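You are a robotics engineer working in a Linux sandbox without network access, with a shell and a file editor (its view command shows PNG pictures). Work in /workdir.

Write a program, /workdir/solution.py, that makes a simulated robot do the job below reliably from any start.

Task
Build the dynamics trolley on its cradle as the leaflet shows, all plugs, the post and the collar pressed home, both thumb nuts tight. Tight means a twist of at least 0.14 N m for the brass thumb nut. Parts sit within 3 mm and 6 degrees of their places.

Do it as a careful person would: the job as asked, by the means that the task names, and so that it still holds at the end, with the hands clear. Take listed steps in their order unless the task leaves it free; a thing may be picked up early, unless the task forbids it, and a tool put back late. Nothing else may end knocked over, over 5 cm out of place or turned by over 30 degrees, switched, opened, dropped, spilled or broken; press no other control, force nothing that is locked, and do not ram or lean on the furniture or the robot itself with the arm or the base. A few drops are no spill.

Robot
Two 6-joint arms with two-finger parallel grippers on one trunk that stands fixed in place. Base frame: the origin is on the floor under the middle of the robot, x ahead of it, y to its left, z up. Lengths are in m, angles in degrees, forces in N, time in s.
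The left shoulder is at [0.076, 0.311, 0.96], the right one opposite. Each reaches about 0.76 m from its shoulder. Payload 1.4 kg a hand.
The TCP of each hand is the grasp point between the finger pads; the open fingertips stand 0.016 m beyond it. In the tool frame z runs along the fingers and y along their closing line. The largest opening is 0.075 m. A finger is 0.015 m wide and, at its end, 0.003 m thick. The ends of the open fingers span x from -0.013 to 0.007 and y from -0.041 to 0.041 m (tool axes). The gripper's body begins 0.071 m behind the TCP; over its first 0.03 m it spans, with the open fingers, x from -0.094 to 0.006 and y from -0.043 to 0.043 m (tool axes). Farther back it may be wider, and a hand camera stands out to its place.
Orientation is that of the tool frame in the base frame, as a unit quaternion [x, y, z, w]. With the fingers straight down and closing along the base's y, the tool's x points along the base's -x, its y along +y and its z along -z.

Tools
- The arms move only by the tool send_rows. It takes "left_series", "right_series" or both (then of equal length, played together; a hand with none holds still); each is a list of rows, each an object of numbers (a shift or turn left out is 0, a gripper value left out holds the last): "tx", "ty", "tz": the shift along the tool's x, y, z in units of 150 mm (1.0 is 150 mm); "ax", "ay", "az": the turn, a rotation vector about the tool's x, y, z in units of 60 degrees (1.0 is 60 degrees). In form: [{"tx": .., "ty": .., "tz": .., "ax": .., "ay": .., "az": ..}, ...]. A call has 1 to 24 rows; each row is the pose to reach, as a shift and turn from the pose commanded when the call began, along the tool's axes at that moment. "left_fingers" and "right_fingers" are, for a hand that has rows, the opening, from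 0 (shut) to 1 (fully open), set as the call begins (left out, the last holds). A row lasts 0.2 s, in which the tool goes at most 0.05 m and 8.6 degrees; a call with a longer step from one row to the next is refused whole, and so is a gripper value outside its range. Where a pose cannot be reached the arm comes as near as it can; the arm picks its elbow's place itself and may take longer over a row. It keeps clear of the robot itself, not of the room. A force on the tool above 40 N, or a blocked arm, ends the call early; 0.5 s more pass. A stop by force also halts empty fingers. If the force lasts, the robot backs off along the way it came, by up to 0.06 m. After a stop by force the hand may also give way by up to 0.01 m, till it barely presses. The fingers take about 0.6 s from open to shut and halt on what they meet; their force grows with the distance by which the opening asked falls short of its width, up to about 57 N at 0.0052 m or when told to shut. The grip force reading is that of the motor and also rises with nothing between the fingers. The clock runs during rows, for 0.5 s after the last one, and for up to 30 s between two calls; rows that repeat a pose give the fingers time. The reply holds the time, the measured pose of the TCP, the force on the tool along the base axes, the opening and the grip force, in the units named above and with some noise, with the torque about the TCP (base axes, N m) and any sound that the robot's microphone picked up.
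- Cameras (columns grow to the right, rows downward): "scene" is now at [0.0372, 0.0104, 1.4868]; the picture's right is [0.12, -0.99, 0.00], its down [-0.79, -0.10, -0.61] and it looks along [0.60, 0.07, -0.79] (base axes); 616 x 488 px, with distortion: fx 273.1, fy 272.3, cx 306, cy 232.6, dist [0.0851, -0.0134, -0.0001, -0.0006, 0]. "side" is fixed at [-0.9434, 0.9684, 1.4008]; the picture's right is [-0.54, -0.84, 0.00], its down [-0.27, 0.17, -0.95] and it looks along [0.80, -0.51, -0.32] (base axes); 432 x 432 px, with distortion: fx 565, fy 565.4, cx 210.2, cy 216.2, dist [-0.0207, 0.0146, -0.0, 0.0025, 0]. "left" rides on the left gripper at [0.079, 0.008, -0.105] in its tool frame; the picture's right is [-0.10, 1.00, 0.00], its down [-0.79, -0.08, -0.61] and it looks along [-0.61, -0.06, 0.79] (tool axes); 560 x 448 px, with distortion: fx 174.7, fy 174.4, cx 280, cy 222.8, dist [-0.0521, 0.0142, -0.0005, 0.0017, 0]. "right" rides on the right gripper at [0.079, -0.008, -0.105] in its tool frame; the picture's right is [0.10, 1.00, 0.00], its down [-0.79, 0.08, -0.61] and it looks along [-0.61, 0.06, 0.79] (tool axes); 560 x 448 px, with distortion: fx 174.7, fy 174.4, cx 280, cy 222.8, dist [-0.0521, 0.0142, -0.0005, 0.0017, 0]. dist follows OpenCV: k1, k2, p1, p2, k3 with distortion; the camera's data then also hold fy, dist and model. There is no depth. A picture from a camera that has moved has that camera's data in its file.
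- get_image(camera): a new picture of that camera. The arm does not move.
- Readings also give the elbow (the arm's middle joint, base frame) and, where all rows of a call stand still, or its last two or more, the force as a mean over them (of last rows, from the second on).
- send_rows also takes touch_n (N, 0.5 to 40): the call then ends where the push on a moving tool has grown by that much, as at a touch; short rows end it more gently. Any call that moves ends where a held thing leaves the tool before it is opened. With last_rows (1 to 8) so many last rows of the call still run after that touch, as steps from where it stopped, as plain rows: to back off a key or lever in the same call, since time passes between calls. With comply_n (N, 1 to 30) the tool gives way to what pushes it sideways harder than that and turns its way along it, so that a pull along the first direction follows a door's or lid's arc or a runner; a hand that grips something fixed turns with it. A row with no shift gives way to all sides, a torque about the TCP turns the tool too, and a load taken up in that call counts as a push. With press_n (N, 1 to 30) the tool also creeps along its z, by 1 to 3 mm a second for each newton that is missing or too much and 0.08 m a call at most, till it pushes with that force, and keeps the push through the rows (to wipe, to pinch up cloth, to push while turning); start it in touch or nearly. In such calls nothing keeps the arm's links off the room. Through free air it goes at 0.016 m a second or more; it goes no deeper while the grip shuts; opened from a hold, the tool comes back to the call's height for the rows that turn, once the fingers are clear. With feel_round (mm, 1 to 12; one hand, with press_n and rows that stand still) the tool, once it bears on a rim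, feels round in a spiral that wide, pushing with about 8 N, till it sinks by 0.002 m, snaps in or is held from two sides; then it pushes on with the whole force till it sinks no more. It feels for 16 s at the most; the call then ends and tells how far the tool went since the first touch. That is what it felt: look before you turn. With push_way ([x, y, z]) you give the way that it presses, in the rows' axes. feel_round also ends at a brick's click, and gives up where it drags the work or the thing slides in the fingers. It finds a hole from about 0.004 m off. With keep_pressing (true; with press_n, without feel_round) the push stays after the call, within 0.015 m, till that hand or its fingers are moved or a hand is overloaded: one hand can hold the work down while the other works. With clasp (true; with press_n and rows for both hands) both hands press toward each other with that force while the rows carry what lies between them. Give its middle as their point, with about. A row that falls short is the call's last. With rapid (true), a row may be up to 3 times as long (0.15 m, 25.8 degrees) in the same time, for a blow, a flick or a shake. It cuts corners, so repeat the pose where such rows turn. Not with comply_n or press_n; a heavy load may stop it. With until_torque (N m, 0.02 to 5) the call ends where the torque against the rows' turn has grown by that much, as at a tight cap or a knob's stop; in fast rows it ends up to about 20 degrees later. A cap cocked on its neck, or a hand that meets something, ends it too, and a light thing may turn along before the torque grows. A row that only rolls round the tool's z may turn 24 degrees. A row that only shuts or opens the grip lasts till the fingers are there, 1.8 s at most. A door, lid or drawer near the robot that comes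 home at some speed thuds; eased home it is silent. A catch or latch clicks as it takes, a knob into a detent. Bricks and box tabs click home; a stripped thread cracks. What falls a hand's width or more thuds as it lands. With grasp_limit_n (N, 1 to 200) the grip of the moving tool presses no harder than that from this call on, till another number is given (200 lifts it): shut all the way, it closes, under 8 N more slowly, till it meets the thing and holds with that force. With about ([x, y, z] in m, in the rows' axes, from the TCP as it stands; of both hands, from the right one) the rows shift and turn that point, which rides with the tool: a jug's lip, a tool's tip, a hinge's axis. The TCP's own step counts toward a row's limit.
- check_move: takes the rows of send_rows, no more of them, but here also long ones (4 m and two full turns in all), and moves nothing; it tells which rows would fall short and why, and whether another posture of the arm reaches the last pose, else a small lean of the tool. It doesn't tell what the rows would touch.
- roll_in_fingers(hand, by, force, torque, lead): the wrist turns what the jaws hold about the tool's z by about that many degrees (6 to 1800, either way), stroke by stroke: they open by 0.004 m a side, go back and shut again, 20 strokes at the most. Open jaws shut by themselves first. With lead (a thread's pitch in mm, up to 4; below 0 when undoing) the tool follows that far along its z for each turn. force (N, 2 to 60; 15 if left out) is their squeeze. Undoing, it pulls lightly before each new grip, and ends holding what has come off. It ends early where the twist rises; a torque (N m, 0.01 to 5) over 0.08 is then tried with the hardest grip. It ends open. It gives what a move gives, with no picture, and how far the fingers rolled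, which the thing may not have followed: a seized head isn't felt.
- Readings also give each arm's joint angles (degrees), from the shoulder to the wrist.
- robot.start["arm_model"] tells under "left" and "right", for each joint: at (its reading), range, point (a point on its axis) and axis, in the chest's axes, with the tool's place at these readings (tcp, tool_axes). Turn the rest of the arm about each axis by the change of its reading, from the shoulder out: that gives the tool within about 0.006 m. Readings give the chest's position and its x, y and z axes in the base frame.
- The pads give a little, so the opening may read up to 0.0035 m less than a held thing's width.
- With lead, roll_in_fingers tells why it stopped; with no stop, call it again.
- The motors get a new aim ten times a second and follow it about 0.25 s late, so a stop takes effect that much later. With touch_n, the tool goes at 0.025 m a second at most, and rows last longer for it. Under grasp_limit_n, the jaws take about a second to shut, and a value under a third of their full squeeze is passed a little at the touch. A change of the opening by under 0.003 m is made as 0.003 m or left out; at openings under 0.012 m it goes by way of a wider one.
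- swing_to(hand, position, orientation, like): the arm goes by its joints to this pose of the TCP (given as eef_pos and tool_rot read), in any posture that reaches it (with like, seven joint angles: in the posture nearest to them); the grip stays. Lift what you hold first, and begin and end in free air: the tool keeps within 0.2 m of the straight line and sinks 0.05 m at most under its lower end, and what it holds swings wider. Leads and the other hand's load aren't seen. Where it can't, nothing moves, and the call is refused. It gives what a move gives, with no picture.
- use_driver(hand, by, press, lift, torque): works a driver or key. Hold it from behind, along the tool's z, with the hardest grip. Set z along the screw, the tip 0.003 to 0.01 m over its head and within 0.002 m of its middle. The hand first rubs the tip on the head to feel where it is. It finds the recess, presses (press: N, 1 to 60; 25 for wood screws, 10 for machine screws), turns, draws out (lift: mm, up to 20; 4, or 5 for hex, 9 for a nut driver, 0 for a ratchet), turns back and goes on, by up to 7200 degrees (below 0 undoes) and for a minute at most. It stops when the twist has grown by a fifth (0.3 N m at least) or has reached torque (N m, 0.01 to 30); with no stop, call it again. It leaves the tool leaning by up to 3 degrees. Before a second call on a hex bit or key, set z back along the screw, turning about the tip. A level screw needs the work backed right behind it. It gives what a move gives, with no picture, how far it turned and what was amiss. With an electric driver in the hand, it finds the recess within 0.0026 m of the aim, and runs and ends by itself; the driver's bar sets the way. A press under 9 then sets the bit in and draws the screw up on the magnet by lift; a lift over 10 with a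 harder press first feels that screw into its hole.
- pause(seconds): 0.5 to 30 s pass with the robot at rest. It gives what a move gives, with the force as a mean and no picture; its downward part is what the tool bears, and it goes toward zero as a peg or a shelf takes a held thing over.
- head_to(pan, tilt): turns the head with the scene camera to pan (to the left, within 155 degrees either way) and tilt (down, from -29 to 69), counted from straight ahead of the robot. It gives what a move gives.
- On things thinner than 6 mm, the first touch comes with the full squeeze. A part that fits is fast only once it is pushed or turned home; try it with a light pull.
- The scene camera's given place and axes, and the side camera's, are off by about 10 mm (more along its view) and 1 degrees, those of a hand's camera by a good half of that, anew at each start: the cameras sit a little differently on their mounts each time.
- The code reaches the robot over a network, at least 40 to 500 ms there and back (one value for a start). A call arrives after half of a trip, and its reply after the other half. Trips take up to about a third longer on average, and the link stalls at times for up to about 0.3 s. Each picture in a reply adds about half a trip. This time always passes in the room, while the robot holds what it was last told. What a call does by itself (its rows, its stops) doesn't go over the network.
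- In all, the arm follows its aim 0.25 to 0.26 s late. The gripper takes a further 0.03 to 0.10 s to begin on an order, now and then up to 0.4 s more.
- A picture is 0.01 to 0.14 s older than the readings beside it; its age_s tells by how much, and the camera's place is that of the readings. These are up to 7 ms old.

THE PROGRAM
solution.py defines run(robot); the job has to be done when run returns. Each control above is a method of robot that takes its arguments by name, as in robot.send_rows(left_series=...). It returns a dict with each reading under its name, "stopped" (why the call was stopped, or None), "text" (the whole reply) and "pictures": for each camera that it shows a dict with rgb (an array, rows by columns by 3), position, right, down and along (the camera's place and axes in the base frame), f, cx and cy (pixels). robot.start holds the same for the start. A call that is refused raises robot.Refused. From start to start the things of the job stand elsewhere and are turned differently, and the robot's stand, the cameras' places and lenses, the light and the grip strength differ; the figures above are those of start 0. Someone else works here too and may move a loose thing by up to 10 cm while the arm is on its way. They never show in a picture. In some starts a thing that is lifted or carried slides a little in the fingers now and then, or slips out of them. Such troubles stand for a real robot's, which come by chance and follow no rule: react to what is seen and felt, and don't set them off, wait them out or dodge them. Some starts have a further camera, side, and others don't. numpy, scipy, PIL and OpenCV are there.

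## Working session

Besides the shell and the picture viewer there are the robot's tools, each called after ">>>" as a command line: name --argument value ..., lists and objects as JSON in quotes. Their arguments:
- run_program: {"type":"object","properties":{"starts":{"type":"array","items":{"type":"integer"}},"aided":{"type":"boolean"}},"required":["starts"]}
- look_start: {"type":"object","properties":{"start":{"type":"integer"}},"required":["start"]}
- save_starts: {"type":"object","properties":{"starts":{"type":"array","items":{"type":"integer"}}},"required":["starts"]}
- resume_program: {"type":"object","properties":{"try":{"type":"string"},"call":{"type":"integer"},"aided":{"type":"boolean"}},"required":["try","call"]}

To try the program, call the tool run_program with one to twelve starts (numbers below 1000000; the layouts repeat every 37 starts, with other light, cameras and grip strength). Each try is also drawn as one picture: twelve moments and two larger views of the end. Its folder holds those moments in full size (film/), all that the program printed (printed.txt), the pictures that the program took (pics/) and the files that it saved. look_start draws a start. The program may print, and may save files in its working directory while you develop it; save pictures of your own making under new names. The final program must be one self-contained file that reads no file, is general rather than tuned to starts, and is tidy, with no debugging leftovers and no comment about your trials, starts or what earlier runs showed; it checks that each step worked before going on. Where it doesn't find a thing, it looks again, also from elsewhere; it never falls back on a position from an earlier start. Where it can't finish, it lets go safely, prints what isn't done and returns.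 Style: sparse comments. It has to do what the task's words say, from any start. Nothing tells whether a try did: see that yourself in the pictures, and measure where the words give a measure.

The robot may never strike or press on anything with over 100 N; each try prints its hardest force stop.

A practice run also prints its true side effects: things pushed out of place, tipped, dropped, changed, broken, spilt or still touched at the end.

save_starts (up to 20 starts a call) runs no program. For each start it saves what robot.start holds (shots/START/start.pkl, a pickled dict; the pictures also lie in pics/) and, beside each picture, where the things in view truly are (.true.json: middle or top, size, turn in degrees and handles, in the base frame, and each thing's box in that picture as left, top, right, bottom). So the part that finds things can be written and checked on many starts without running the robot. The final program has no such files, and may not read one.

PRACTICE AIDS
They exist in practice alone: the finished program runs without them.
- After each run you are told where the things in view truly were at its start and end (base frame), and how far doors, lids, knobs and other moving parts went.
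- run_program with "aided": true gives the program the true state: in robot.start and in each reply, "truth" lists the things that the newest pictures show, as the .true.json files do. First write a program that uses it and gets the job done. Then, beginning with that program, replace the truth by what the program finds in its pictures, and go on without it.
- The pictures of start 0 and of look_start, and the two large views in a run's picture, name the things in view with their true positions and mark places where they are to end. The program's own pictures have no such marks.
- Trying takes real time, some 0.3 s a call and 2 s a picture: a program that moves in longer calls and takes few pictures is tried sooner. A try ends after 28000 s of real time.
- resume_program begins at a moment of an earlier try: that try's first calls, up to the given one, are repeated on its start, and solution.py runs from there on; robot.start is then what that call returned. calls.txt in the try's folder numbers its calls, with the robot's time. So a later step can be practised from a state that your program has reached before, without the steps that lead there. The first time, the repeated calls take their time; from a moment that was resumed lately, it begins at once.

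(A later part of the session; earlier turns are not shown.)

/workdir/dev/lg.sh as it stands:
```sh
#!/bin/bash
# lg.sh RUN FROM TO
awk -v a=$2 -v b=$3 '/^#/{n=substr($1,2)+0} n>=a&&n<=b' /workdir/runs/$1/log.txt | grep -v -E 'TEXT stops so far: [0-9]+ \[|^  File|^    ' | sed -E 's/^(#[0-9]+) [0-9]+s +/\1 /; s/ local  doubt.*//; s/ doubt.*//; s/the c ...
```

```bash
cd /workdir && g() { bash dev/lg.sh $1 $2 $3 | grep -v "ready\|sunk\|gauge" | sed -E 's/ T\?//; s/ \[[-0-9 ]*\]$//' | cut -c1-110; echo; }; g 036_start155 240 300 | grep -v look;  g 036_start149 255 300 | grep -v look; g 036_start155 915 950; for r in 036; do for d in runs/${r}_*; do echo -n "${d: -3}: "; awk '/PLAN/{p=$0} / press /{n++} /POKE/{printf "POKE "} /DONE/{ if(n) {match(p,/\(.[lr]., [0-9]+, [0-9]+\)\]/); printf "%s%s:%d ", substr($5,1,3), substr(p,RSTART+5,RLENGTH-7), n}; n=0}' $d/log.txt; echo; done; done
```

```text
#246 pins keeper kept
#246 inspect keeper [344.0 229.0 758.0] True [349.0 223.7 748.7][12.7 -112.3 -125.9]
#246 PLAN keeper 8.4 [('r', 40, 37), ('l', 17, 83)] 1s
#256 settle 1.50 in 3
#261 closed 39.1/39.6 [0.8 -0.3 -1.1][-0.1 0.2 0.5]
#267 locate rl 0.73 moved [0.4 0.5 -0.4][3.7 -1.6 -1.1] 
#271 locate rl 0.74 moved [0.2 0.2 -0.4][-0.3 -0.7 -0.3] 
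#278 settle 3.65 in 4
#279 closed 0.0/17.2 [-1.4 -2.5 -7.2][-0.9 -1.0 0.1]
#279 TROUBLE Trouble the left fingers missed the keeper shut1770<close_on1792<close_on2726<hand_over1917<bring
Fitting the keeper, attempt 1: the left fingers missed the keeper.
#283 PLAN keeper 4.2 [('r', 40, 63), ('l', 17, 62)] 1s
#287 locate rl 0.72 moved [-0.2 0 0][0.1 0 0.1] 
#290 locate rl 0.72 moved [0 0.1 -0.2][0.3 -0.1 0] 
#295 settle 1.77 in 4
#296 closed 17.1/17.2 [3.6 -0.2 0.3][0.7 0.7 -0.7]

#255 DONE 3 keeper cpu 33
#263 pins keeper kept
#263 inspect keeper [251.0 178.0 758.0] True [244.5 180.4 748.1][75.3 53.3 55.8]
#263 PLAN keeper 13.2 [('l', 14, 10), ('r', 40, 108)] 1s
#272 settle 1.92 in 4
#273 closed 13.2/14.0 [-0.7 1.0 -0.6][-0.1 -0.1 -0.3]
#279 locate lr 0.71 moved [-1.5 2.6 0][2.4 -2.1 -2.5] 
#283 locate lr 0.69 moved [0.1 -0.1 -0.1][0.6 0.3 0.1] 
#291 settle 4.44 in 4
#292 closed 0.0/39.6 [3.2 12.5 -10.3][-0.2 2.9 3.0]
#292 TROUBLE Trouble the right fingers missed the keeper shut1770<close_on1792<close_on2726<hand_over1917<brin
Fitting the keeper, attempt 1: the right fingers missed the keeper.
#296 PLAN keeper 6.2 [('l', 14, 50), ('r', 40, 29)] 1s

#915 locate rl 0.72 moved [0 0.2 -0.2][0.1 0 0.1] 
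#920 ENTER nut True [-1.5 -1.9 0.7]1 F[-2 -2 0] lean 2
#924 HOME nut True [0 0.2 -1.3]0 F[5 4 3]
#927 look r cradle 0.54
#928 look l cradle 0.58
#928 locate rl 0.73 moved [-0.9 -0.9 1.2][1.9 -1.3 0.3] 
#928 REVIEW nut 0.73 [-0.2 -0.9 -0.6]2
#929 STROKES right 11 10
#931 look r cradle 0.43 nut 0.82
#934 look r cradle 0.42 nut 0.84
#936 look r cradle 0.40
#939 settle 5.53 in 3
#940 TROUBLE Trouble the right fingers missed the nut shut1770<take_hold2389<tighten2392<<lambda>2549<act2689
Tightening the nut, attempt 1: the right fingers missed the nut.
#944 STROKES right 11 10
#946 look r cradle 0.38 nut 0.81
#948 look r cradle 0.35 nut 0.83
#950 look r cradle 0.35

148: kee 17, 88:2 kee 40, 32:2 tow 31, 41:7 buf 31, 19:2 pos 11, 39:1 POKE cli 30, 50:3 col 24, 50:1 
149: kee 17, 30:2 kee 40, 29:1 tow 31, 20:2 buf 31, 1:2 pos 11, 10:1 POKE cli 30, 20:3 col 24, 11:1 
151: kee 17, 93:2 kee 17, 142:3 
153: kee 17, 30:9 kee 40, 47:2 tow 31, 8:2 POKE buf 31, 12:11 pos 11, 19:1 POKE cli 30, 30:3 col 24, 10:1 
155: kee 17, 92:2 kee 17, 62:1 tow 31, 40:2 buf 31, 1:2 pos 11, 19:8 POKE cli 14, 40:2 col 24, 19:1 
156: kee 17, 29:2 kee 17, 0:7 tow 17, 50:1 buf 31, 10:2 pos 11, 29:6 POKE cli 14, 40:3 col 24, 30:1 
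159: kee 40, 50:1 kee 40, 30:2 tow 17, 20:2 buf 17, 30:2 pos 11, 40:1 POKE cli 19, 60:3 col 24, 40:1 
164: kee 40, 60:2 kee 40, 30:2 POKE tow 17, 136:9 buf 17, 30:2 pos 11, 40:2 POKE cli 30, 60:2 col 24, 39:1 
```

```bash
cd /workdir && wc -l src/* && ls runs | tail -20
```

```text
   217 src/a_geom.py
   180 src/b_models.py
   142 src/c_view.py
    71 src/d_chain.py
   176 src/e_belief.py
   137 src/f_hand.py
   262 src/g_cell.py
   332 src/h_find.py
   194 src/i_plan.py
   597 src/j_build.py
    91 src/k_turn.py
   162 src/l_run.py
  2561 total
032_start5
032_start9
033_start113
033_start117
033_start120
033_start125
033_start126
033_start132
033_start141
033_start144
034_start125
035_start113
036_start148
036_start149
036_start151
036_start153
036_start155
036_start156
036_start159
036_start164
```

```bash
cd /workdir && cat src/j_build.py
```

```text
class Handler(Planner):
    """Picks parts up, passes them on and lays them down."""

    def holder(self, part):
        return part.parent if part.parent in self.hands else None

    def grip_on(self, part):
        hand = part.parent
        return Grip(hand, inv(part.local), hand.width)

    def way_out(self, hand, tool, width):
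        """An opening, and the direction in which the open fingers get clear most freely."""
        options, back = [], -tool[:3, 2]
        inward = unit((hand.chain.points[0] - tool[:3, 3]) * (1, 1, 0))
        for play, way in itertools.product((PLAY, PLAY + 4, PLAY + 10), unit(np.array([EZ, EZ + back, back, back + 0.6 * inward]))):
            opening = min(max(width + play, 13), 75)
            tools = np.array([at(*way * d) @ tool for d in range(0, 46, 5)])
            gaps = self.gaps(tools, hand_points(hand.name, opening), 7)
            options.append((gaps.min() + 0.5 * gaps.mean() + 0.3 * min(hand.room(tools).min(), 8), opening, way))
        return max(options, key=lambda option: option[0])[1:]

    def let_go(self, hand):
        hand.held = None
        opening, way = self.way_out(hand, hand.pose, max(hand.width, hand.opening - PLAY))
        self.relax(hand, opening)
        self.slide(hand, at(*way * 40) @ hand.pose, 8)

    def back_off(self, hand, part):
        """Leaves a part to the other hand."""
        hand.held = None
        self.relax(hand, max(hand.width + PLAY, hand.opening, 13))
        self.slide(hand, hand.pose @ at(z=-35 - stand_off(part, Grip(hand, inv(part.pose) @ hand.pose, 0))), 8)

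    def shut(self, hand, part, width, squeeze):
        self.relax(hand, 0, grasp_limit_n=squeeze)
        hand.width, hand.emptied = width, False
        for _ in range(3):
            if hand.opening > width + 1:
                self.relax(hand)
        if not self.grips_something(hand) or hand.opening > width + 2:
            raise Trouble(f'the {hand.name} fingers missed the {part.name}')

    @staticmethod
    def grips_something(hand):
        return hand.opening > hand.width - 4.5 and not (hand.emptied and hand.opening < 3)

    def advance(self, part, grip, way, distance):
        """Lines the open fingers up with a part, and goes along the way to that distance from the grip."""
        hand, tool, slack = grip.hand, part.pose @ grip.pose, 2.5 if distance else 1.2
        near = at(*way * ((hand.pose - tool)[:3, 3] @ way)) @ tool
        self.settle(hand, near, apply(near, (0, 0, 12)), spread((slack, slack, 2 * slack), 1.25 * slack), 3)
        self.slide(hand, at(*way * distance) @ tool, 6, free=False)

    def close_on(self, part, grip, way):
        hand, tool = grip.hand, part.pose @ grip.pose
        self.advance(part, grip, way, 0)
        for slack in (spread((0.9, 0.9, 0.8), 1.5), spread(2.2, 3.5)):
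            self.settle(hand, tool, apply(tool, (0, 0, 12)), slack, 4)
            if np.abs((tool - hand.pose) @ (0, 0, 12, 1)).max() < 3.4 and angle(tool, hand.pose) < 6:
                break
        else:
            raise Trouble(f'the {hand.name} fingers do not get to the {part.name}')
        self.shut(hand, part, grip.width, 200)
        hand.held = part

    def approach(self, part, grip):
        """Brings the open fingers close to a part that stands still and makes sure that it is there; returns their way out."""
        hand, tool = grip.hand, part.pose @ grip.pose
        opening, way = self.way_out(hand, tool, grip.width)
        near = min(stand_off(part, grip, way @ tool[:3, :3]), 38)
        self.travel(hand, at(*way * (near + 25)) @ tool, opening)
        if self.look(hand, *self.surroundings(part), part).get(part, 0) < part.kind.shows:
            raise Trouble(f'the {part.name} is not where it was')
        self.advance(part, grip, way, near)
        self.look(hand, *self.surroundings(part), part)
        return way

    def grasp(self, part, grip):
        self.close_on(part, grip, self.approach(part, grip))
        part.loosen(spread((0.4, 0.4, 0.1), (0.3, 0.3, 1)))
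        self.look(grip.hand, *self.surroundings(part), part)
        part.attach(grip.hand)
        part.loosen(spread(0.25, 0.7))
        self.draw_out(part)
        self.slide(grip.hand, at(z=32) @ grip.hand.pose, 6, free=False)
        part.loosen(spread((0.5, 0.1, 0.5), (0.3, 1.5, 0.3)), grip.hand.pose)

    def draw_out(self, part):
        """Lifts a plug that was pressed in vain by a little. If the trolley comes along, it is set down again."""
        hand, start, seat = self.holder(part), self.holder(part).pose, part.carrier.pose @ part.place
        if not part.forced or norm((part.pose - seat)[:3, 3]) > 25:
            return
        self.slide(hand, at(z=part.travel + 6) @ start, 4, free=False)
        saved = self.belief.save()
        self.chassis.loosen(spread((2, 2, 5), (3, 3, 1)))
        self.look(hand, *self.family(self.cradle))
        part.forced, part.stuck = False, (part.carrier.pose @ part.place - seat)[2, 3] > 4
        self.belief.restore(saved)
        if part.stuck:
            self.slide(hand, start, 4, free=False)
            raise Trouble(f'the {part.name} is stuck')

    def shift_board(self, way, whim):
        """Slides the emptied board over the table by the stand in its middle."""
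        knob, board = self.knob, self.knob.parent
        hand, (poses, widths, costs, _) = self.nearest_hands(knob.middle)[0], knob.kind.grips
        stand = Stand(self, hand, knob, knob.pose, poses, widths, 24, 1)
        stand.costs[hand.room(at(*way) @ stand.tools) < 8] = np.inf
        chosen = stand.choice(costs + whim * self.belief.random.random(len(costs)), 1)
        if not chosen:
            raise Trouble('no hand can shift the board')
        grip = Grip(hand, inv(knob.pose) @ stand.best(chosen[0])[1], widths[chosen[0]])
        self.close_on(knob, grip, self.approach(knob, grip))
        start, lead = hand.pose, 0
        try:
            for _ in range(4):
                self.slide(hand, at(*way + lead) @ start, 6, free=False)
                short = (way - (hand.pose - start)[:3, 3]) * (1, 1, 0)
                if norm(short) < 8:
                    break
                lead = np.clip(lead + short, -40, 40)
            self.relax(hand)
        finally:
            moved = (hand.pose - start)[:3, 3] * (1, 1, 0)
            board.put(self.table, at(*moved) @ board.local, spread((6, 6, 0.2), (0.05, 0.05, 5)))
        self.let_go(hand)
        self.look_over(hand, board)

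    def draw_near(self, card, whim):
        """Draws the card's board closer if the arms are too short to take the card by its faces."""
        poses, widths, *_ = card.kind.grips
        middle, inward = card.parent.pose[:3, 3], -card.parent.pose[:3, 1]
        pulls = [pull for pull in range(20, 140, 10) if (middle + pull * inward)[0] > max(self.table.shape.low[0, 0] + 45, 355)]

        def room(pull):
            stands = [Stand(self, hand, card, at(*pull * inward) @ card.pose, poses, widths, 32, 1) for hand in self.hands]
            return max(stand.room[stand.costs < np.inf].max(initial=0) for stand in stands)

        if pulls and room(0) < 22:
            self.shift_board(next((pull for pull in pulls if room(pull - 8) > 28), pulls[-1]) * inward, whim)

    def put_back(self, attempt=0):
        """Returns the board to where it stood, if it has been drawn closer."""
        board = self.knob.parent

        def way():
            return (self.cradle.pose @ board.place - board.pose)[:3, 3] * (1, 1, 0)

        if board.place is None:
            return
        if norm(way()) > 15:
            self.shift_board(way(), 0.5 * attempt)
        if norm(way()) > 22:
            raise Trouble('the board is not back in its place')

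    def study(self, eyes, part, *others, trust=1):
        """Looks at a held part and at other things, and follows the part if it has slid in the fingers."""
        hand = self.holder(part)
        if not self.grips_something(hand):
            raise Trouble(f'the {part.name} slipped out')
        for eye in eyes:
            self.look(eye, *(body for body in others if body is not eye))
        swings = (0.4, 0.5, 0.7) if part.kind.pressed else (0.4, 1.5, 4)
        guesses = [(part.local, spread((shift, 0.1, shift), (0.2, swing, 0.2))) for shift, swing in zip((0.15, 2, 5), swings)]
        if part.kind.shows > 0:
            guesses += [(at(z=10) @ turn(EY, a) @ at(z=-10) @ part.local, spread((4, 0.1, 4), (0.2, 10, 0.2))) for a in (-20, 20, -45, 45)]
        if self.locate(part, eyes, guesses, hand.pose, trust) < 0.15 and len(eyes) > 1 and hand.opening < 3:
            hand.emptied = True
            raise Trouble(f'the {part.name} does not show in the fingers')

    def hand_over(self, part, grip):
        giver, taker = self.holder(part), grip.hand
        pose = self.meeting(part, self.grip_on(part), grip)
        if pose is None:
            raise Trouble(f'the hands cannot meet at the {part.name}')
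        near, opening = stand_off(part, grip), max(grip.width + PLAY, 13)
        waiting = grip.pose @ at(z=-25 - near)
        self.travel(giver, pose @ inv(part.local))
        if self.route(taker, taker.joints(pose @ waiting)) is None:
            self.travel(taker, pose @ waiting, opening)
            self.travel(giver, pose @ inv(part.local), shoo=False)
        self.travel(taker, part.pose @ waiting, opening, shoo=False)
        self.study([giver, taker], part, *self.on_table(), *self.hands)
        if self.hands_gap(self.grip_on(part), grip) < 1:
            raise Trouble(f'the {part.name} has slid in the fingers')
        self.advance(part, grip, -taker.pose[:3, 2], near)
        self.study([giver, taker], part, *self.on_table(), *self.hands)
        self.close_on(part, grip, -taker.pose[:3, 2])
        part.loosen(spread(0.3, 1))
        self.look(giver, part)
        self.look(taker, part)
        part.attach(taker)
        self.back_off(giver, part)
        part.loosen(spread(0.3, 1))
        self.study([taker, giver], part)

    def set_down(self, part):
        """Lays a held part on a free spot of the table."""
        hand, kind = self.holder(part), part.kind
        near = self.table.shape.low[0, 0] + 70
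        spots = np.array([(near + x, y, TABLE) for x in range(0, 150, 20) for y in range(-240, 241, 30)], float)
        free = self.gaps(np.eye(4), spots[:, None] + 12 * EZ, 150, [self.table]) - kind.shape.radius
        spots = spots[np.argsort(-np.minimum(free, 40) - 0.03 * hand.side * spots[:, 1])[:8]]
        rests = [rest @ same for rest in resting_poses(kind) for same in kind.same]
        hanging = turn(EY, 180) @ part.local
        rests.append(at(*-apply(hanging, kind.shape.centre) * (1, 1, 0)) @ hanging)
        points, options = np.vstack([self.load_points(hand), hand_points(hand.name, hand.opening + PLAY)]), []
        for rest in rests:
            tool = rest @ inv(part.local)
            tool = at(z=0.5 - apply(tool, points)[:, 2].min()) @ tool
            drop = apply(tool @ part.local, kind.shape.corners)[:, 2].min()
            tools = np.array([at(*spot) @ turn(EZ, yaw) @ tool for spot in spots for yaw in range(0, 360, 20)])
            room = np.minimum(hand.room(tools), hand.room(at(z=40) @ tools))
            rolls = kind.round and abs(rest[2, 2]) < 0.5
            costs = 0.3 * drop + tool[2, 2] + 3 * (rest is rests[-1]) + 2 * rolls - 0.03 * np.minimum(room, 25)
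            options += [(cost, T) for cost, T in zip(costs[room > 6], tools[room > 6])]
        for _, tool in sorted(options, key=lambda option: option[0])[:300]:
            if self.gaps(tool, points, 12, [self.table]) >= 12:
                self.travel(hand, at(z=35) @ tool)
                self.slide(hand, tool, 5, free=False)
                part.attach(self.table)
                return self.let_go(hand)
        raise Trouble(f'there is no room to lay the {part.name} down')


class Fitter(Handler):
    """Sets held parts into their seats."""

    def watch(self, hand, part, tool, around):
        """Takes the free hand's camera to where it sees a part, held with that tool pose, from another side; returns that hand."""
        other, point = self.other(hand), apply(tool @ part.local, part.shape.centre)
        self.send(other, [other.aim], 13)
        tools, sights, lengths = self.viewpoints(other, point, 130, 0.03)
        own = unit(point - (tool @ hand.mount)[:3, 3])
        merits = norm(np.cross(sights, own)) * norm(sights[:, :2]) ** 0.5 / lengths
        if part.kind.thin:
            merits *= (sights @ tool[:3, 1]) ** 2
        points = apply(tools, np.vstack([hand_points(other.name, other.opening, False), (-44, 0, -150), (-44, 0, -200)]))
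        merits *= (other.side * (points[..., 1] - point[1])).min(1) > -45
        for q in (hand.q, hand.joints(tool)):
            merits *= hand.shape.distance(apply(inv(hand.pose_at(q)), points), 25).min(1) >= 25
            merits *= norm(points[:, :, None] - hand.spheres(q)[8:]).min((1, 2)) > 70
        bodies, found = self.bodies(), []
        wanted = [bodies.index(b) for b in around + [part]]
        for k in np.argsort(-merits)[:min(np.count_nonzero(merits), 300)]:
            q = other.joints(tools[k])
            if (all(norm(sights[k] - sights[j]) > 0.15 for _, j in found)
                    and all(self.arms_gap(other, q, p, 22) >= 22 for p in (hand.q, hand.joints(tool)))
                    and self.clearance(other, [q], 20)[0] >= 20):
                scene = [(b.shape, tools[k] if b is other else b.pose) for b in bodies]
                outline = Outline(other.picture, tools[k] @ other.camera.local, scene, wanted)
                mine = outline.body == wanted[-1]
                near = ~mine & (norm(outline.points - point) < 60)
                found.append((merits[k] * np.sqrt(mine.sum() * near.sum()) * lengths[k] ** 0.5, k))
                if len(found) == 10:
                    break
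        for _, k in sorted(found, reverse=True):
            path = self.route(other, other.joints(tools[k]), 0)
            if path:
                self.follow(other, path)
                return [other]
        return []

    def examine(self, card):
        """Shows the card's face to the other hand's camera, since it may have swung between the pads."""
        hand = self.holder(card)
        spot = at(max(self.cradle.pose[0, 3] - 150, 330), 40 * hand.side, 950)
        tools = np.array([spot @ turn(EY, 180 - pitch) for pitch in range(0, 61, 15)])
        tool = tools[hand.room(tools).argmax()]
        self.travel(hand, tool)
        eyes = [hand] + self.watch(hand, card, tool, [hand])
        for eye in eyes:
            self.look(eye, *self.on_table(), self.other(eye))
        before, fits = self.belief.save(), []
        for swing in range(-75, 76, 15):
            self.belief.restore(before)
            guess = at(z=10) @ turn(EY, swing) @ at(z=-10) @ card.local, spread((3, 0.1, 3), (0.2, 7, 0.2))
            fits.append((self.locate(card, eyes, [guess], hand.pose) - 0.001 * abs(swing), self.belief.save()))
< truncated lines 279-316 >
...ise Trouble(f'the {part.name} cannot be set in with this grip')
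        part.place = inv(part.carrier.pose) @ tool @ part.local
        self.travel(hand, at(z=part.travel + 17) @ tool)
        eyes = [hand] + self.watch(hand, part, tool, self.family(part.carrier))
        self.study(eyes, part, *self.family(self.cradle))
        for _ in (self.tip_in if part.kind.corner.any() else self.peck)(part, eyes):
            if self.has_entered(part):
                if part.kind.pressed:
                    return self.press_home(part)
                if self.lower_home(part):
                    if part.kind.thin:
                        self.centre(part, eyes)
                    return eyes
            self.lift_off(part)
        raise Trouble(f'the {part.name} does not go in')

    def feelers(self, part, way=(0, 0)):
        """Joint moves that take a held part 1 mm up, to the side and along, each of which can be made while it rests on something."""
        J, joints = self.holder(part).jacobian((part.carrier.pose @ part.place)[:3, 3]), np.eye(6)
        up = joints[1] / J[2, 1]
        options = [(joints[j] - up * J[2, j]) * sign for j in (2, 3) for sign in BOTH]
        along = max((move for move in options if J[:2] @ move @ way >= 0),
                    key=lambda move: norm(J[:2] @ move) / (abs(move[1]) * (1 if move[1] * up[1] < 0 else 4) + 0.1))
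        moves = np.array([up, joints[0] / norm(J[:2, 0]), along / norm(J[:2] @ along)])
        return moves, moves[1:] @ J[:2].T

    def sink(self, part, height):
        """Brings a held part to a height with the shoulder alone, which does not go astray at a touch."""
        hand = self.holder(part)
        change = self.feelers(part)[0][0] * (height - self.height(part))
        self.follow(hand, [hand.q + change / 2, hand.q + change], free=False)

    def lift_off(self, part):
        hand = self.holder(part)
        if self.height(part) < part.travel - 7:
            self.slide(hand, at(z=part.travel - self.height(part)) @ hand.pose, 4, free=False)
        self.sink(part, part.travel + 7 + 4 * part.kind.corner.any())
        part.loosen(spread((0.2, 0.05, 0.2), (0.1, 0.5, 0.1)), hand.pose)

    def hovering(self, part, askew):
        """The tool's pose from which the shoulder alone lowers a part to its seat, or askew to it."""
        hand, up = self.holder(part), self.feelers(part)[0][0]
        touching = at(z=part.travel) @ part.carrier.pose @ part.place @ askew @ inv(part.local)
        return hand.pose_at(hand.nearest(touching) + (6 + 2 * part.kind.corner.any()) * up)

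    def line_up(self, part, eyes, trust, askew=np.eye(4)):
        self.slide(self.holder(part), self.hovering(part, askew), 5, free=False)
        self.study(eyes, part, *self.family(self.cradle), trust=trust)

    def lower(self, part, askew=np.eye(4)):
        hand, tool = self.holder(part), self.hovering(part, askew)
        if norm((tool - hand.pose)[:3, 3]) > 4:
            self.slide(hand, tool, 5, free=False)
        self.settle(hand, tool, (tool @ part.local)[:3, 3], spread((0.55, 0.55, 1.8), 1.0), 6)
        self.sink(part, part.travel - 4.5)

    def peck(self, part, eyes):
        """Lowers a part at one place after another, the likeliest first, sweeps it sideways there and yields."""
        hand = self.holder(part)
        outward = unit((part.pose[:3, 3] - hand.chain.points[0]) * (1, 1, 0))
        axes = np.array([outward, np.cross(EZ, outward)])
        places = np.stack(np.mgrid[-9:9.1:0.25, -9:9.1:0.25], -1)
        # The part may have slid along the pads unseen.
        closing = axes @ unit(hand.pose[:3, 1] * (1, 1, 0))
        odds = fresh = bell(norm(places) / 1.5) + 0.06 * bell(places @ closing / 1.3) * bell(norm(places) / 4.5)

        def swept(place):
            radial, sideways = np.moveaxis(places - place, -1, 0)
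            return 0.8 * bell(radial / part.kind.play) * bell((sideways / 3) ** 3)

        seen = part.local
        for k in range(12):
            if k % 4 == 0:
                self.line_up(part, eyes, k == 0)
                odds, seen = fresh if norm((part.local - seen)[:3, 3]) > 2 else odds, part.local
            best = places.reshape(-1, 2)[cv2.filter2D(odds, -1, swept(0), borderType=cv2.BORDER_CONSTANT).argmax()]
            part.local = at(*-best @ axes @ hand.pose[:3, :3]) @ seen
            self.lower(part)
            odds = odds * (1 - swept(best + (outward @ self.offset(part)[0], 0)))
            self.sweep(part)
            yield
            part.local = seen

    def has_dropped(self, part):
        return self.height(part) < part.travel - (5 if part.kind.pressed else 3.5)

    def sweep(self, part, span=5.5):
        """Bears lightly on a part and draws it to both sides with the first joint alone, till it drops or is held."""
        hand, (moves, ways) = self.holder(part), self.feelers(part)
        bearing = self.push_aim(hand, -0.8 * EZ, part.pose[:3, 3])

        def draw_to(lead):
            aim = bearing + (lead - start) * moves[1]
            self.send(hand, [(hand.aim + aim) / 2, aim])
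            return ways[0] @ self.offset(part)[0][:2]

        start = place = ways[0] @ self.offset(part)[0][:2]
        last = 0
        for way in BOTH:
            lead = place + 2.5 * way
            while span - way * place > 0.4 and abs(lead - place) < 14 and not self.has_dropped(part):
                lead += way * np.clip(span - way * place, 1.2, 2.5)
                place, last = draw_to(lead), way
        if last:
            draw_to(place - 6 * last)

    def square_up(self, block):
        """Takes in that a block lies flat against the pads."""
        side = block.local[:3, np.abs(block.local[1, :3]).argmax()]
        tilt = np.cross(side * np.sign(side[1]), EY)
        A = twist_map(block.local) @ self.belief.between(block, block.parent)
        self.belief.learn(A[3::2], tilt[::2], np.radians([0.15, 0.15]))

    def tip_in(self, part, eyes):
        """Lowers a block with one corner low, draws it along till the walls stop that corner and yields, time after time."""
        seat, along = part.carrier.pose @ part.place, self.feelers(part)[1][1]
        ahead = np.copysign(1, along @ seat[:2, :2])
        for k, yaw in enumerate((0, 1.2, -1.2, 0, 2.4, -2.4, 3.6, -3.6)):
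            askew = at(*-2.2 * ahead) @ turn(EZ, yaw) @ part.kind.rocked(*ahead)
            self.line_up(part, eyes, k < 2, askew)
            self.square_up(part)
            self.lower(part, askew)
            self.zigzag(part, along, 6.5 + k // 3)
            yield

    def zigzag(self, part, along, span, strokes=8):
        hand, (moves, ways) = self.holder(part), self.feelers(part, along)
        start, drag, lag = ways[1] @ self.offset(part)[0][:2], 3.0, 0.0
        for k in range(1, strokes + 1):
            if self.height(part) < part.travel - 4.5:
                break
            way = (-1) ** k
            goal = np.array([2.8 * way, start + span * k / strokes])
            gap = goal - ways @ self.offset(part)[0][:2]
            change = np.array([-5, gap[0] + way * drag, max(gap[1] + lag, 0)]) @ moves
            self.send(hand, [hand.q + hand.bias + change + np.sign(change) * hand.friction(hand.q)] * 2)
            gap = goal - ways @ self.offset(part)[0][:2]
            drag, lag = np.clip(drag + 0.6 * way * gap[0], 0, 12), np.clip(lag + 0.6 * gap[1], -2, 8)

    def gauge(self, part):
        """The height of a held part over its seat, from a picture, since a load bends the arm beyond its readings.

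        It is infinite if the part is beside the seat."""
        hand, saved = self.holder(part), self.belief.save()
        hand.loosen()
        self.look(hand, *self.family(self.cradle))
        shift = self.offset(part)[0]
        self.belief.restore(saved)
        aside = shift @ part.carrier.pose[:3, part.kind.thin:2]
        return shift[2] if norm(aside) < 4 + 2 * part.kind.corner.any() else np.inf

    def has_entered(self, part):
        if part.kind.pressed or self.height(part) > part.travel - 4.5:
            self.push(self.holder(part), -(6 if part.kind.pressed else 2.5) * EZ, part.pose[:3, 3])
        return self.height(part) < part.travel - 2 and self.gauge(part) < part.travel - 2.3

    def slide_home(self, part):
        self.slide(self.holder(part), at(z=-1) @ part.carrier.pose @ part.place @ inv(part.local), 4, free=False)

    def lower_home(self, part):
        """Takes a loose part that has entered down to its seat; returns whether it got there."""
        hand = self.holder(part)
        for again in (False, True):
            self.slide_home(part)
            if again:
                self.sweep(part)
            self.push(hand, -3 * EZ, part.pose[:3, 3])
            if self.gauge(part) < part.kind.falls + 0.5:
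                self.relax(hand)
                return True
        return False

    def centre(self, card, eyes):
        """Shifts the card along its slot till it stands in the middle."""
        hand = self.holder(card)
        for _ in range(5):
            self.study(eyes, card, *self.family(self.cradle))
            if self.lengthwise(card) < 1.2:
                break
            tool = at(z=3) @ card.carrier.pose @ card.place @ inv(card.local)
            self.slide(hand, tool, 4, free=False)
            self.settle(hand, tool, (tool @ card.local)[:3, 3], spread((0.6, 0.6, 2), 2), 3)

    def press_home(self, part):
        hand = self.holder(part)
        other = self.other(hand)
        if self.height(part) > 7:
            self.slide_home(part)
        if np.abs(other.q - other.home).max() > 0.1:
            self.travel(other, other.home, shoo=False)
        self.press(hand, part, part.pose[:3, 3])
        if not part.snapped:
            part.loosen(spread((0.7, 0.2, 1.5), (0.3, 2, 0.3)), hand.pose)
            self.study([hand], part, *self.family(self.cradle))
            if not self.is_started(part):
                self.draw_out(part)
                raise Trouble(f'the {part.name} has come out of its seat')
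        return [hand]

    def press(self, hand, part, point):
        """Pushes down on a part, ever harder, till it snaps home. Rocking frees it if it is wedged."""
        outward = unit((point - hand.chain.points[0]) * (1, 1, 0))

        def is_borne(force):
            # The arm counts as blocked when its aim lies too deep; a push that leans outward needs less depth.
            aim = self.push_aim(hand, force, point)
            depth = unstep(inv(hand.chain.pose(hand.q)) @ hand.chain.pose(aim))
            return norm(depth[:3]) < 215 and np.degrees(norm(depth[3:])) < 35 and hand.chain.room(aim, 19) > 1

        part.forced = True
        with contextlib.suppress(Trouble):
            for size, rock in ((11, 0), (15, 0), (15, 3), (15, -3), (19, 0), (19, 4), (19, -4), (22, 0), (25, 0), (25, 5), (25, -5), (28, 0)):
                forces = [size * (slant * outward - EZ) + rock * np.cross(EZ, outward) for slant in (0, 0.12, 0.25, -0.15)]
                force = next(filter(is_borne, forces), None)
                if force is None or part.snapped and size > 11 or norm(hand.force) > 35:
                    break
                self.push(hand, force, point)
        for size in (1.5, 0):
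            self.push(hand, -size * EZ, point)

    def poke(self, part, choice):
        """Presses a part that stands in its seat home with the fingertips."""
        top = (part.carrier.pose @ part.place)[:3, 3] + part.kind.shape.high[:, 2].max() * EZ
        opening, options = part.kind.poke, []
        leans = np.array([turn(EZ, yaw) @ turn(EY, 180 - lean) for yaw in range(0, 360, 15) for lean in range(-60, 61, 10)])
        ends = apply(leans, TIPS)
        lowest = np.where(np.abs(ends[:, :1, 2] - ends[:, 1:, 2]) < 1, ends.mean(1), ends[np.arange(len(ends)), ends[..., 2].argmin(1)])
        leans[:, :3, 3] = top - lowest
        for hand in self.hands:
            room = np.minimum(hand.room(leans), hand.room(at(z=30) @ leans))
            tools, room = leans[room > 0], room[room > 0]
            if len(tools):
                gaps = self.gaps(tools, hand_points(hand.name, opening), 5, [part])
                costs = 2 * tools[:, 2, 2] - 0.05 * np.minimum(room, 20) - 0.2 * gaps + 0.002 * norm(top - hand.chain.points[0])
                costs += 0.1 * np.abs(hand.joints(tools)[:, 5]) + 0.5 * choice * self.belief.random.random(len(costs))
                options += [(cost, hand, T) for cost, T in zip(costs[gaps > 1.5], tools[gaps > 1.5])]
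        if not options:
            raise Trouble(f'no fingertip gets at the {part.name}')
        _, hand, tool = min(options, key=lambda option: option[0])
        self.travel(hand, at(z=self.height(part) + 30) @ tool, 25)
        self.look(hand, *self.family(self.cradle))
        top_now = apply(part.pose, part.kind.shape.high[:, 2].max() * EZ)
        tool, point = at(*top_now - top) @ tool, apply(inv(tool), top)
        up = np.eye(6)[1] / hand.jacobian(top_now)[2, 1]
        ready = hand.pose_at(hand.nearest(tool) + 6 * up)
        self.slide(hand, ready, 6, opening=opening)
        self.settle(hand, ready, apply(ready, point), spread((0.8, 0.8, 2), 2.5), 4)
        self.follow(hand, [hand.q - 5 * up, hand.q - 10 * up], free=False)
        self.press(hand, part, apply(hand.pose, point))
        self.slide(hand, at(z=35) @ hand.pose, 8, free=False)
        self.relax(hand, 25)
        return hand

    def review(self, part, eyes):
        """Looks how a part has come to rest at its seat; returns how well it shows."""
        self.chassis.loosen(spread((0.3, 0.3, 0.05), (0.05, 0.05, 0.2)))
        for eye in eyes:
            self.look(eye, *self.surroundings(part))
        guesses = [(part.local, spread((0.7, 0.7, 1.5), 2)), (part.place, spread(0.5, 1)), (part.local, spread(4, 8))]
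        return self.locate(part, eyes, guesses[:3 if part.kind.shows > 0 else 2])

    def confirm(self, part, eyes, by_sight):
        """Sees that a part which has been let go is home, and presses it again if it has not snapped.

        With by_sight, a push fit counts as home without a snap if it looks so."""
        score = 1 if part.snapped else self.review(part, eyes)
        for choice in range(3):
            if part.stuck and not self.is_started(part):
                part.put(part.carrier, at(z=part.travel / 2) @ part.place, spread(1, 1))
            if part.kind.pressed and not part.snapped and self.is_started(part):
                hand = self.poke(part, choice)
                score = 1 if part.snapped else self.review(part, [hand])
        if part.kind.pressed:
            home = part.snapped or by_sight and self.is_home(part) and score > part.kind.shows
        elif part.kind.thin:
            home = self.is_home(part) and score > 0.3
        else:
            home = self.is_home(part) or score < 0.3
        if not home:
            raise Trouble(f'the {part.name} is not home')
        part.put(part.carrier, part.place, spread(0.4, 0.5))
        part.seated = True
```

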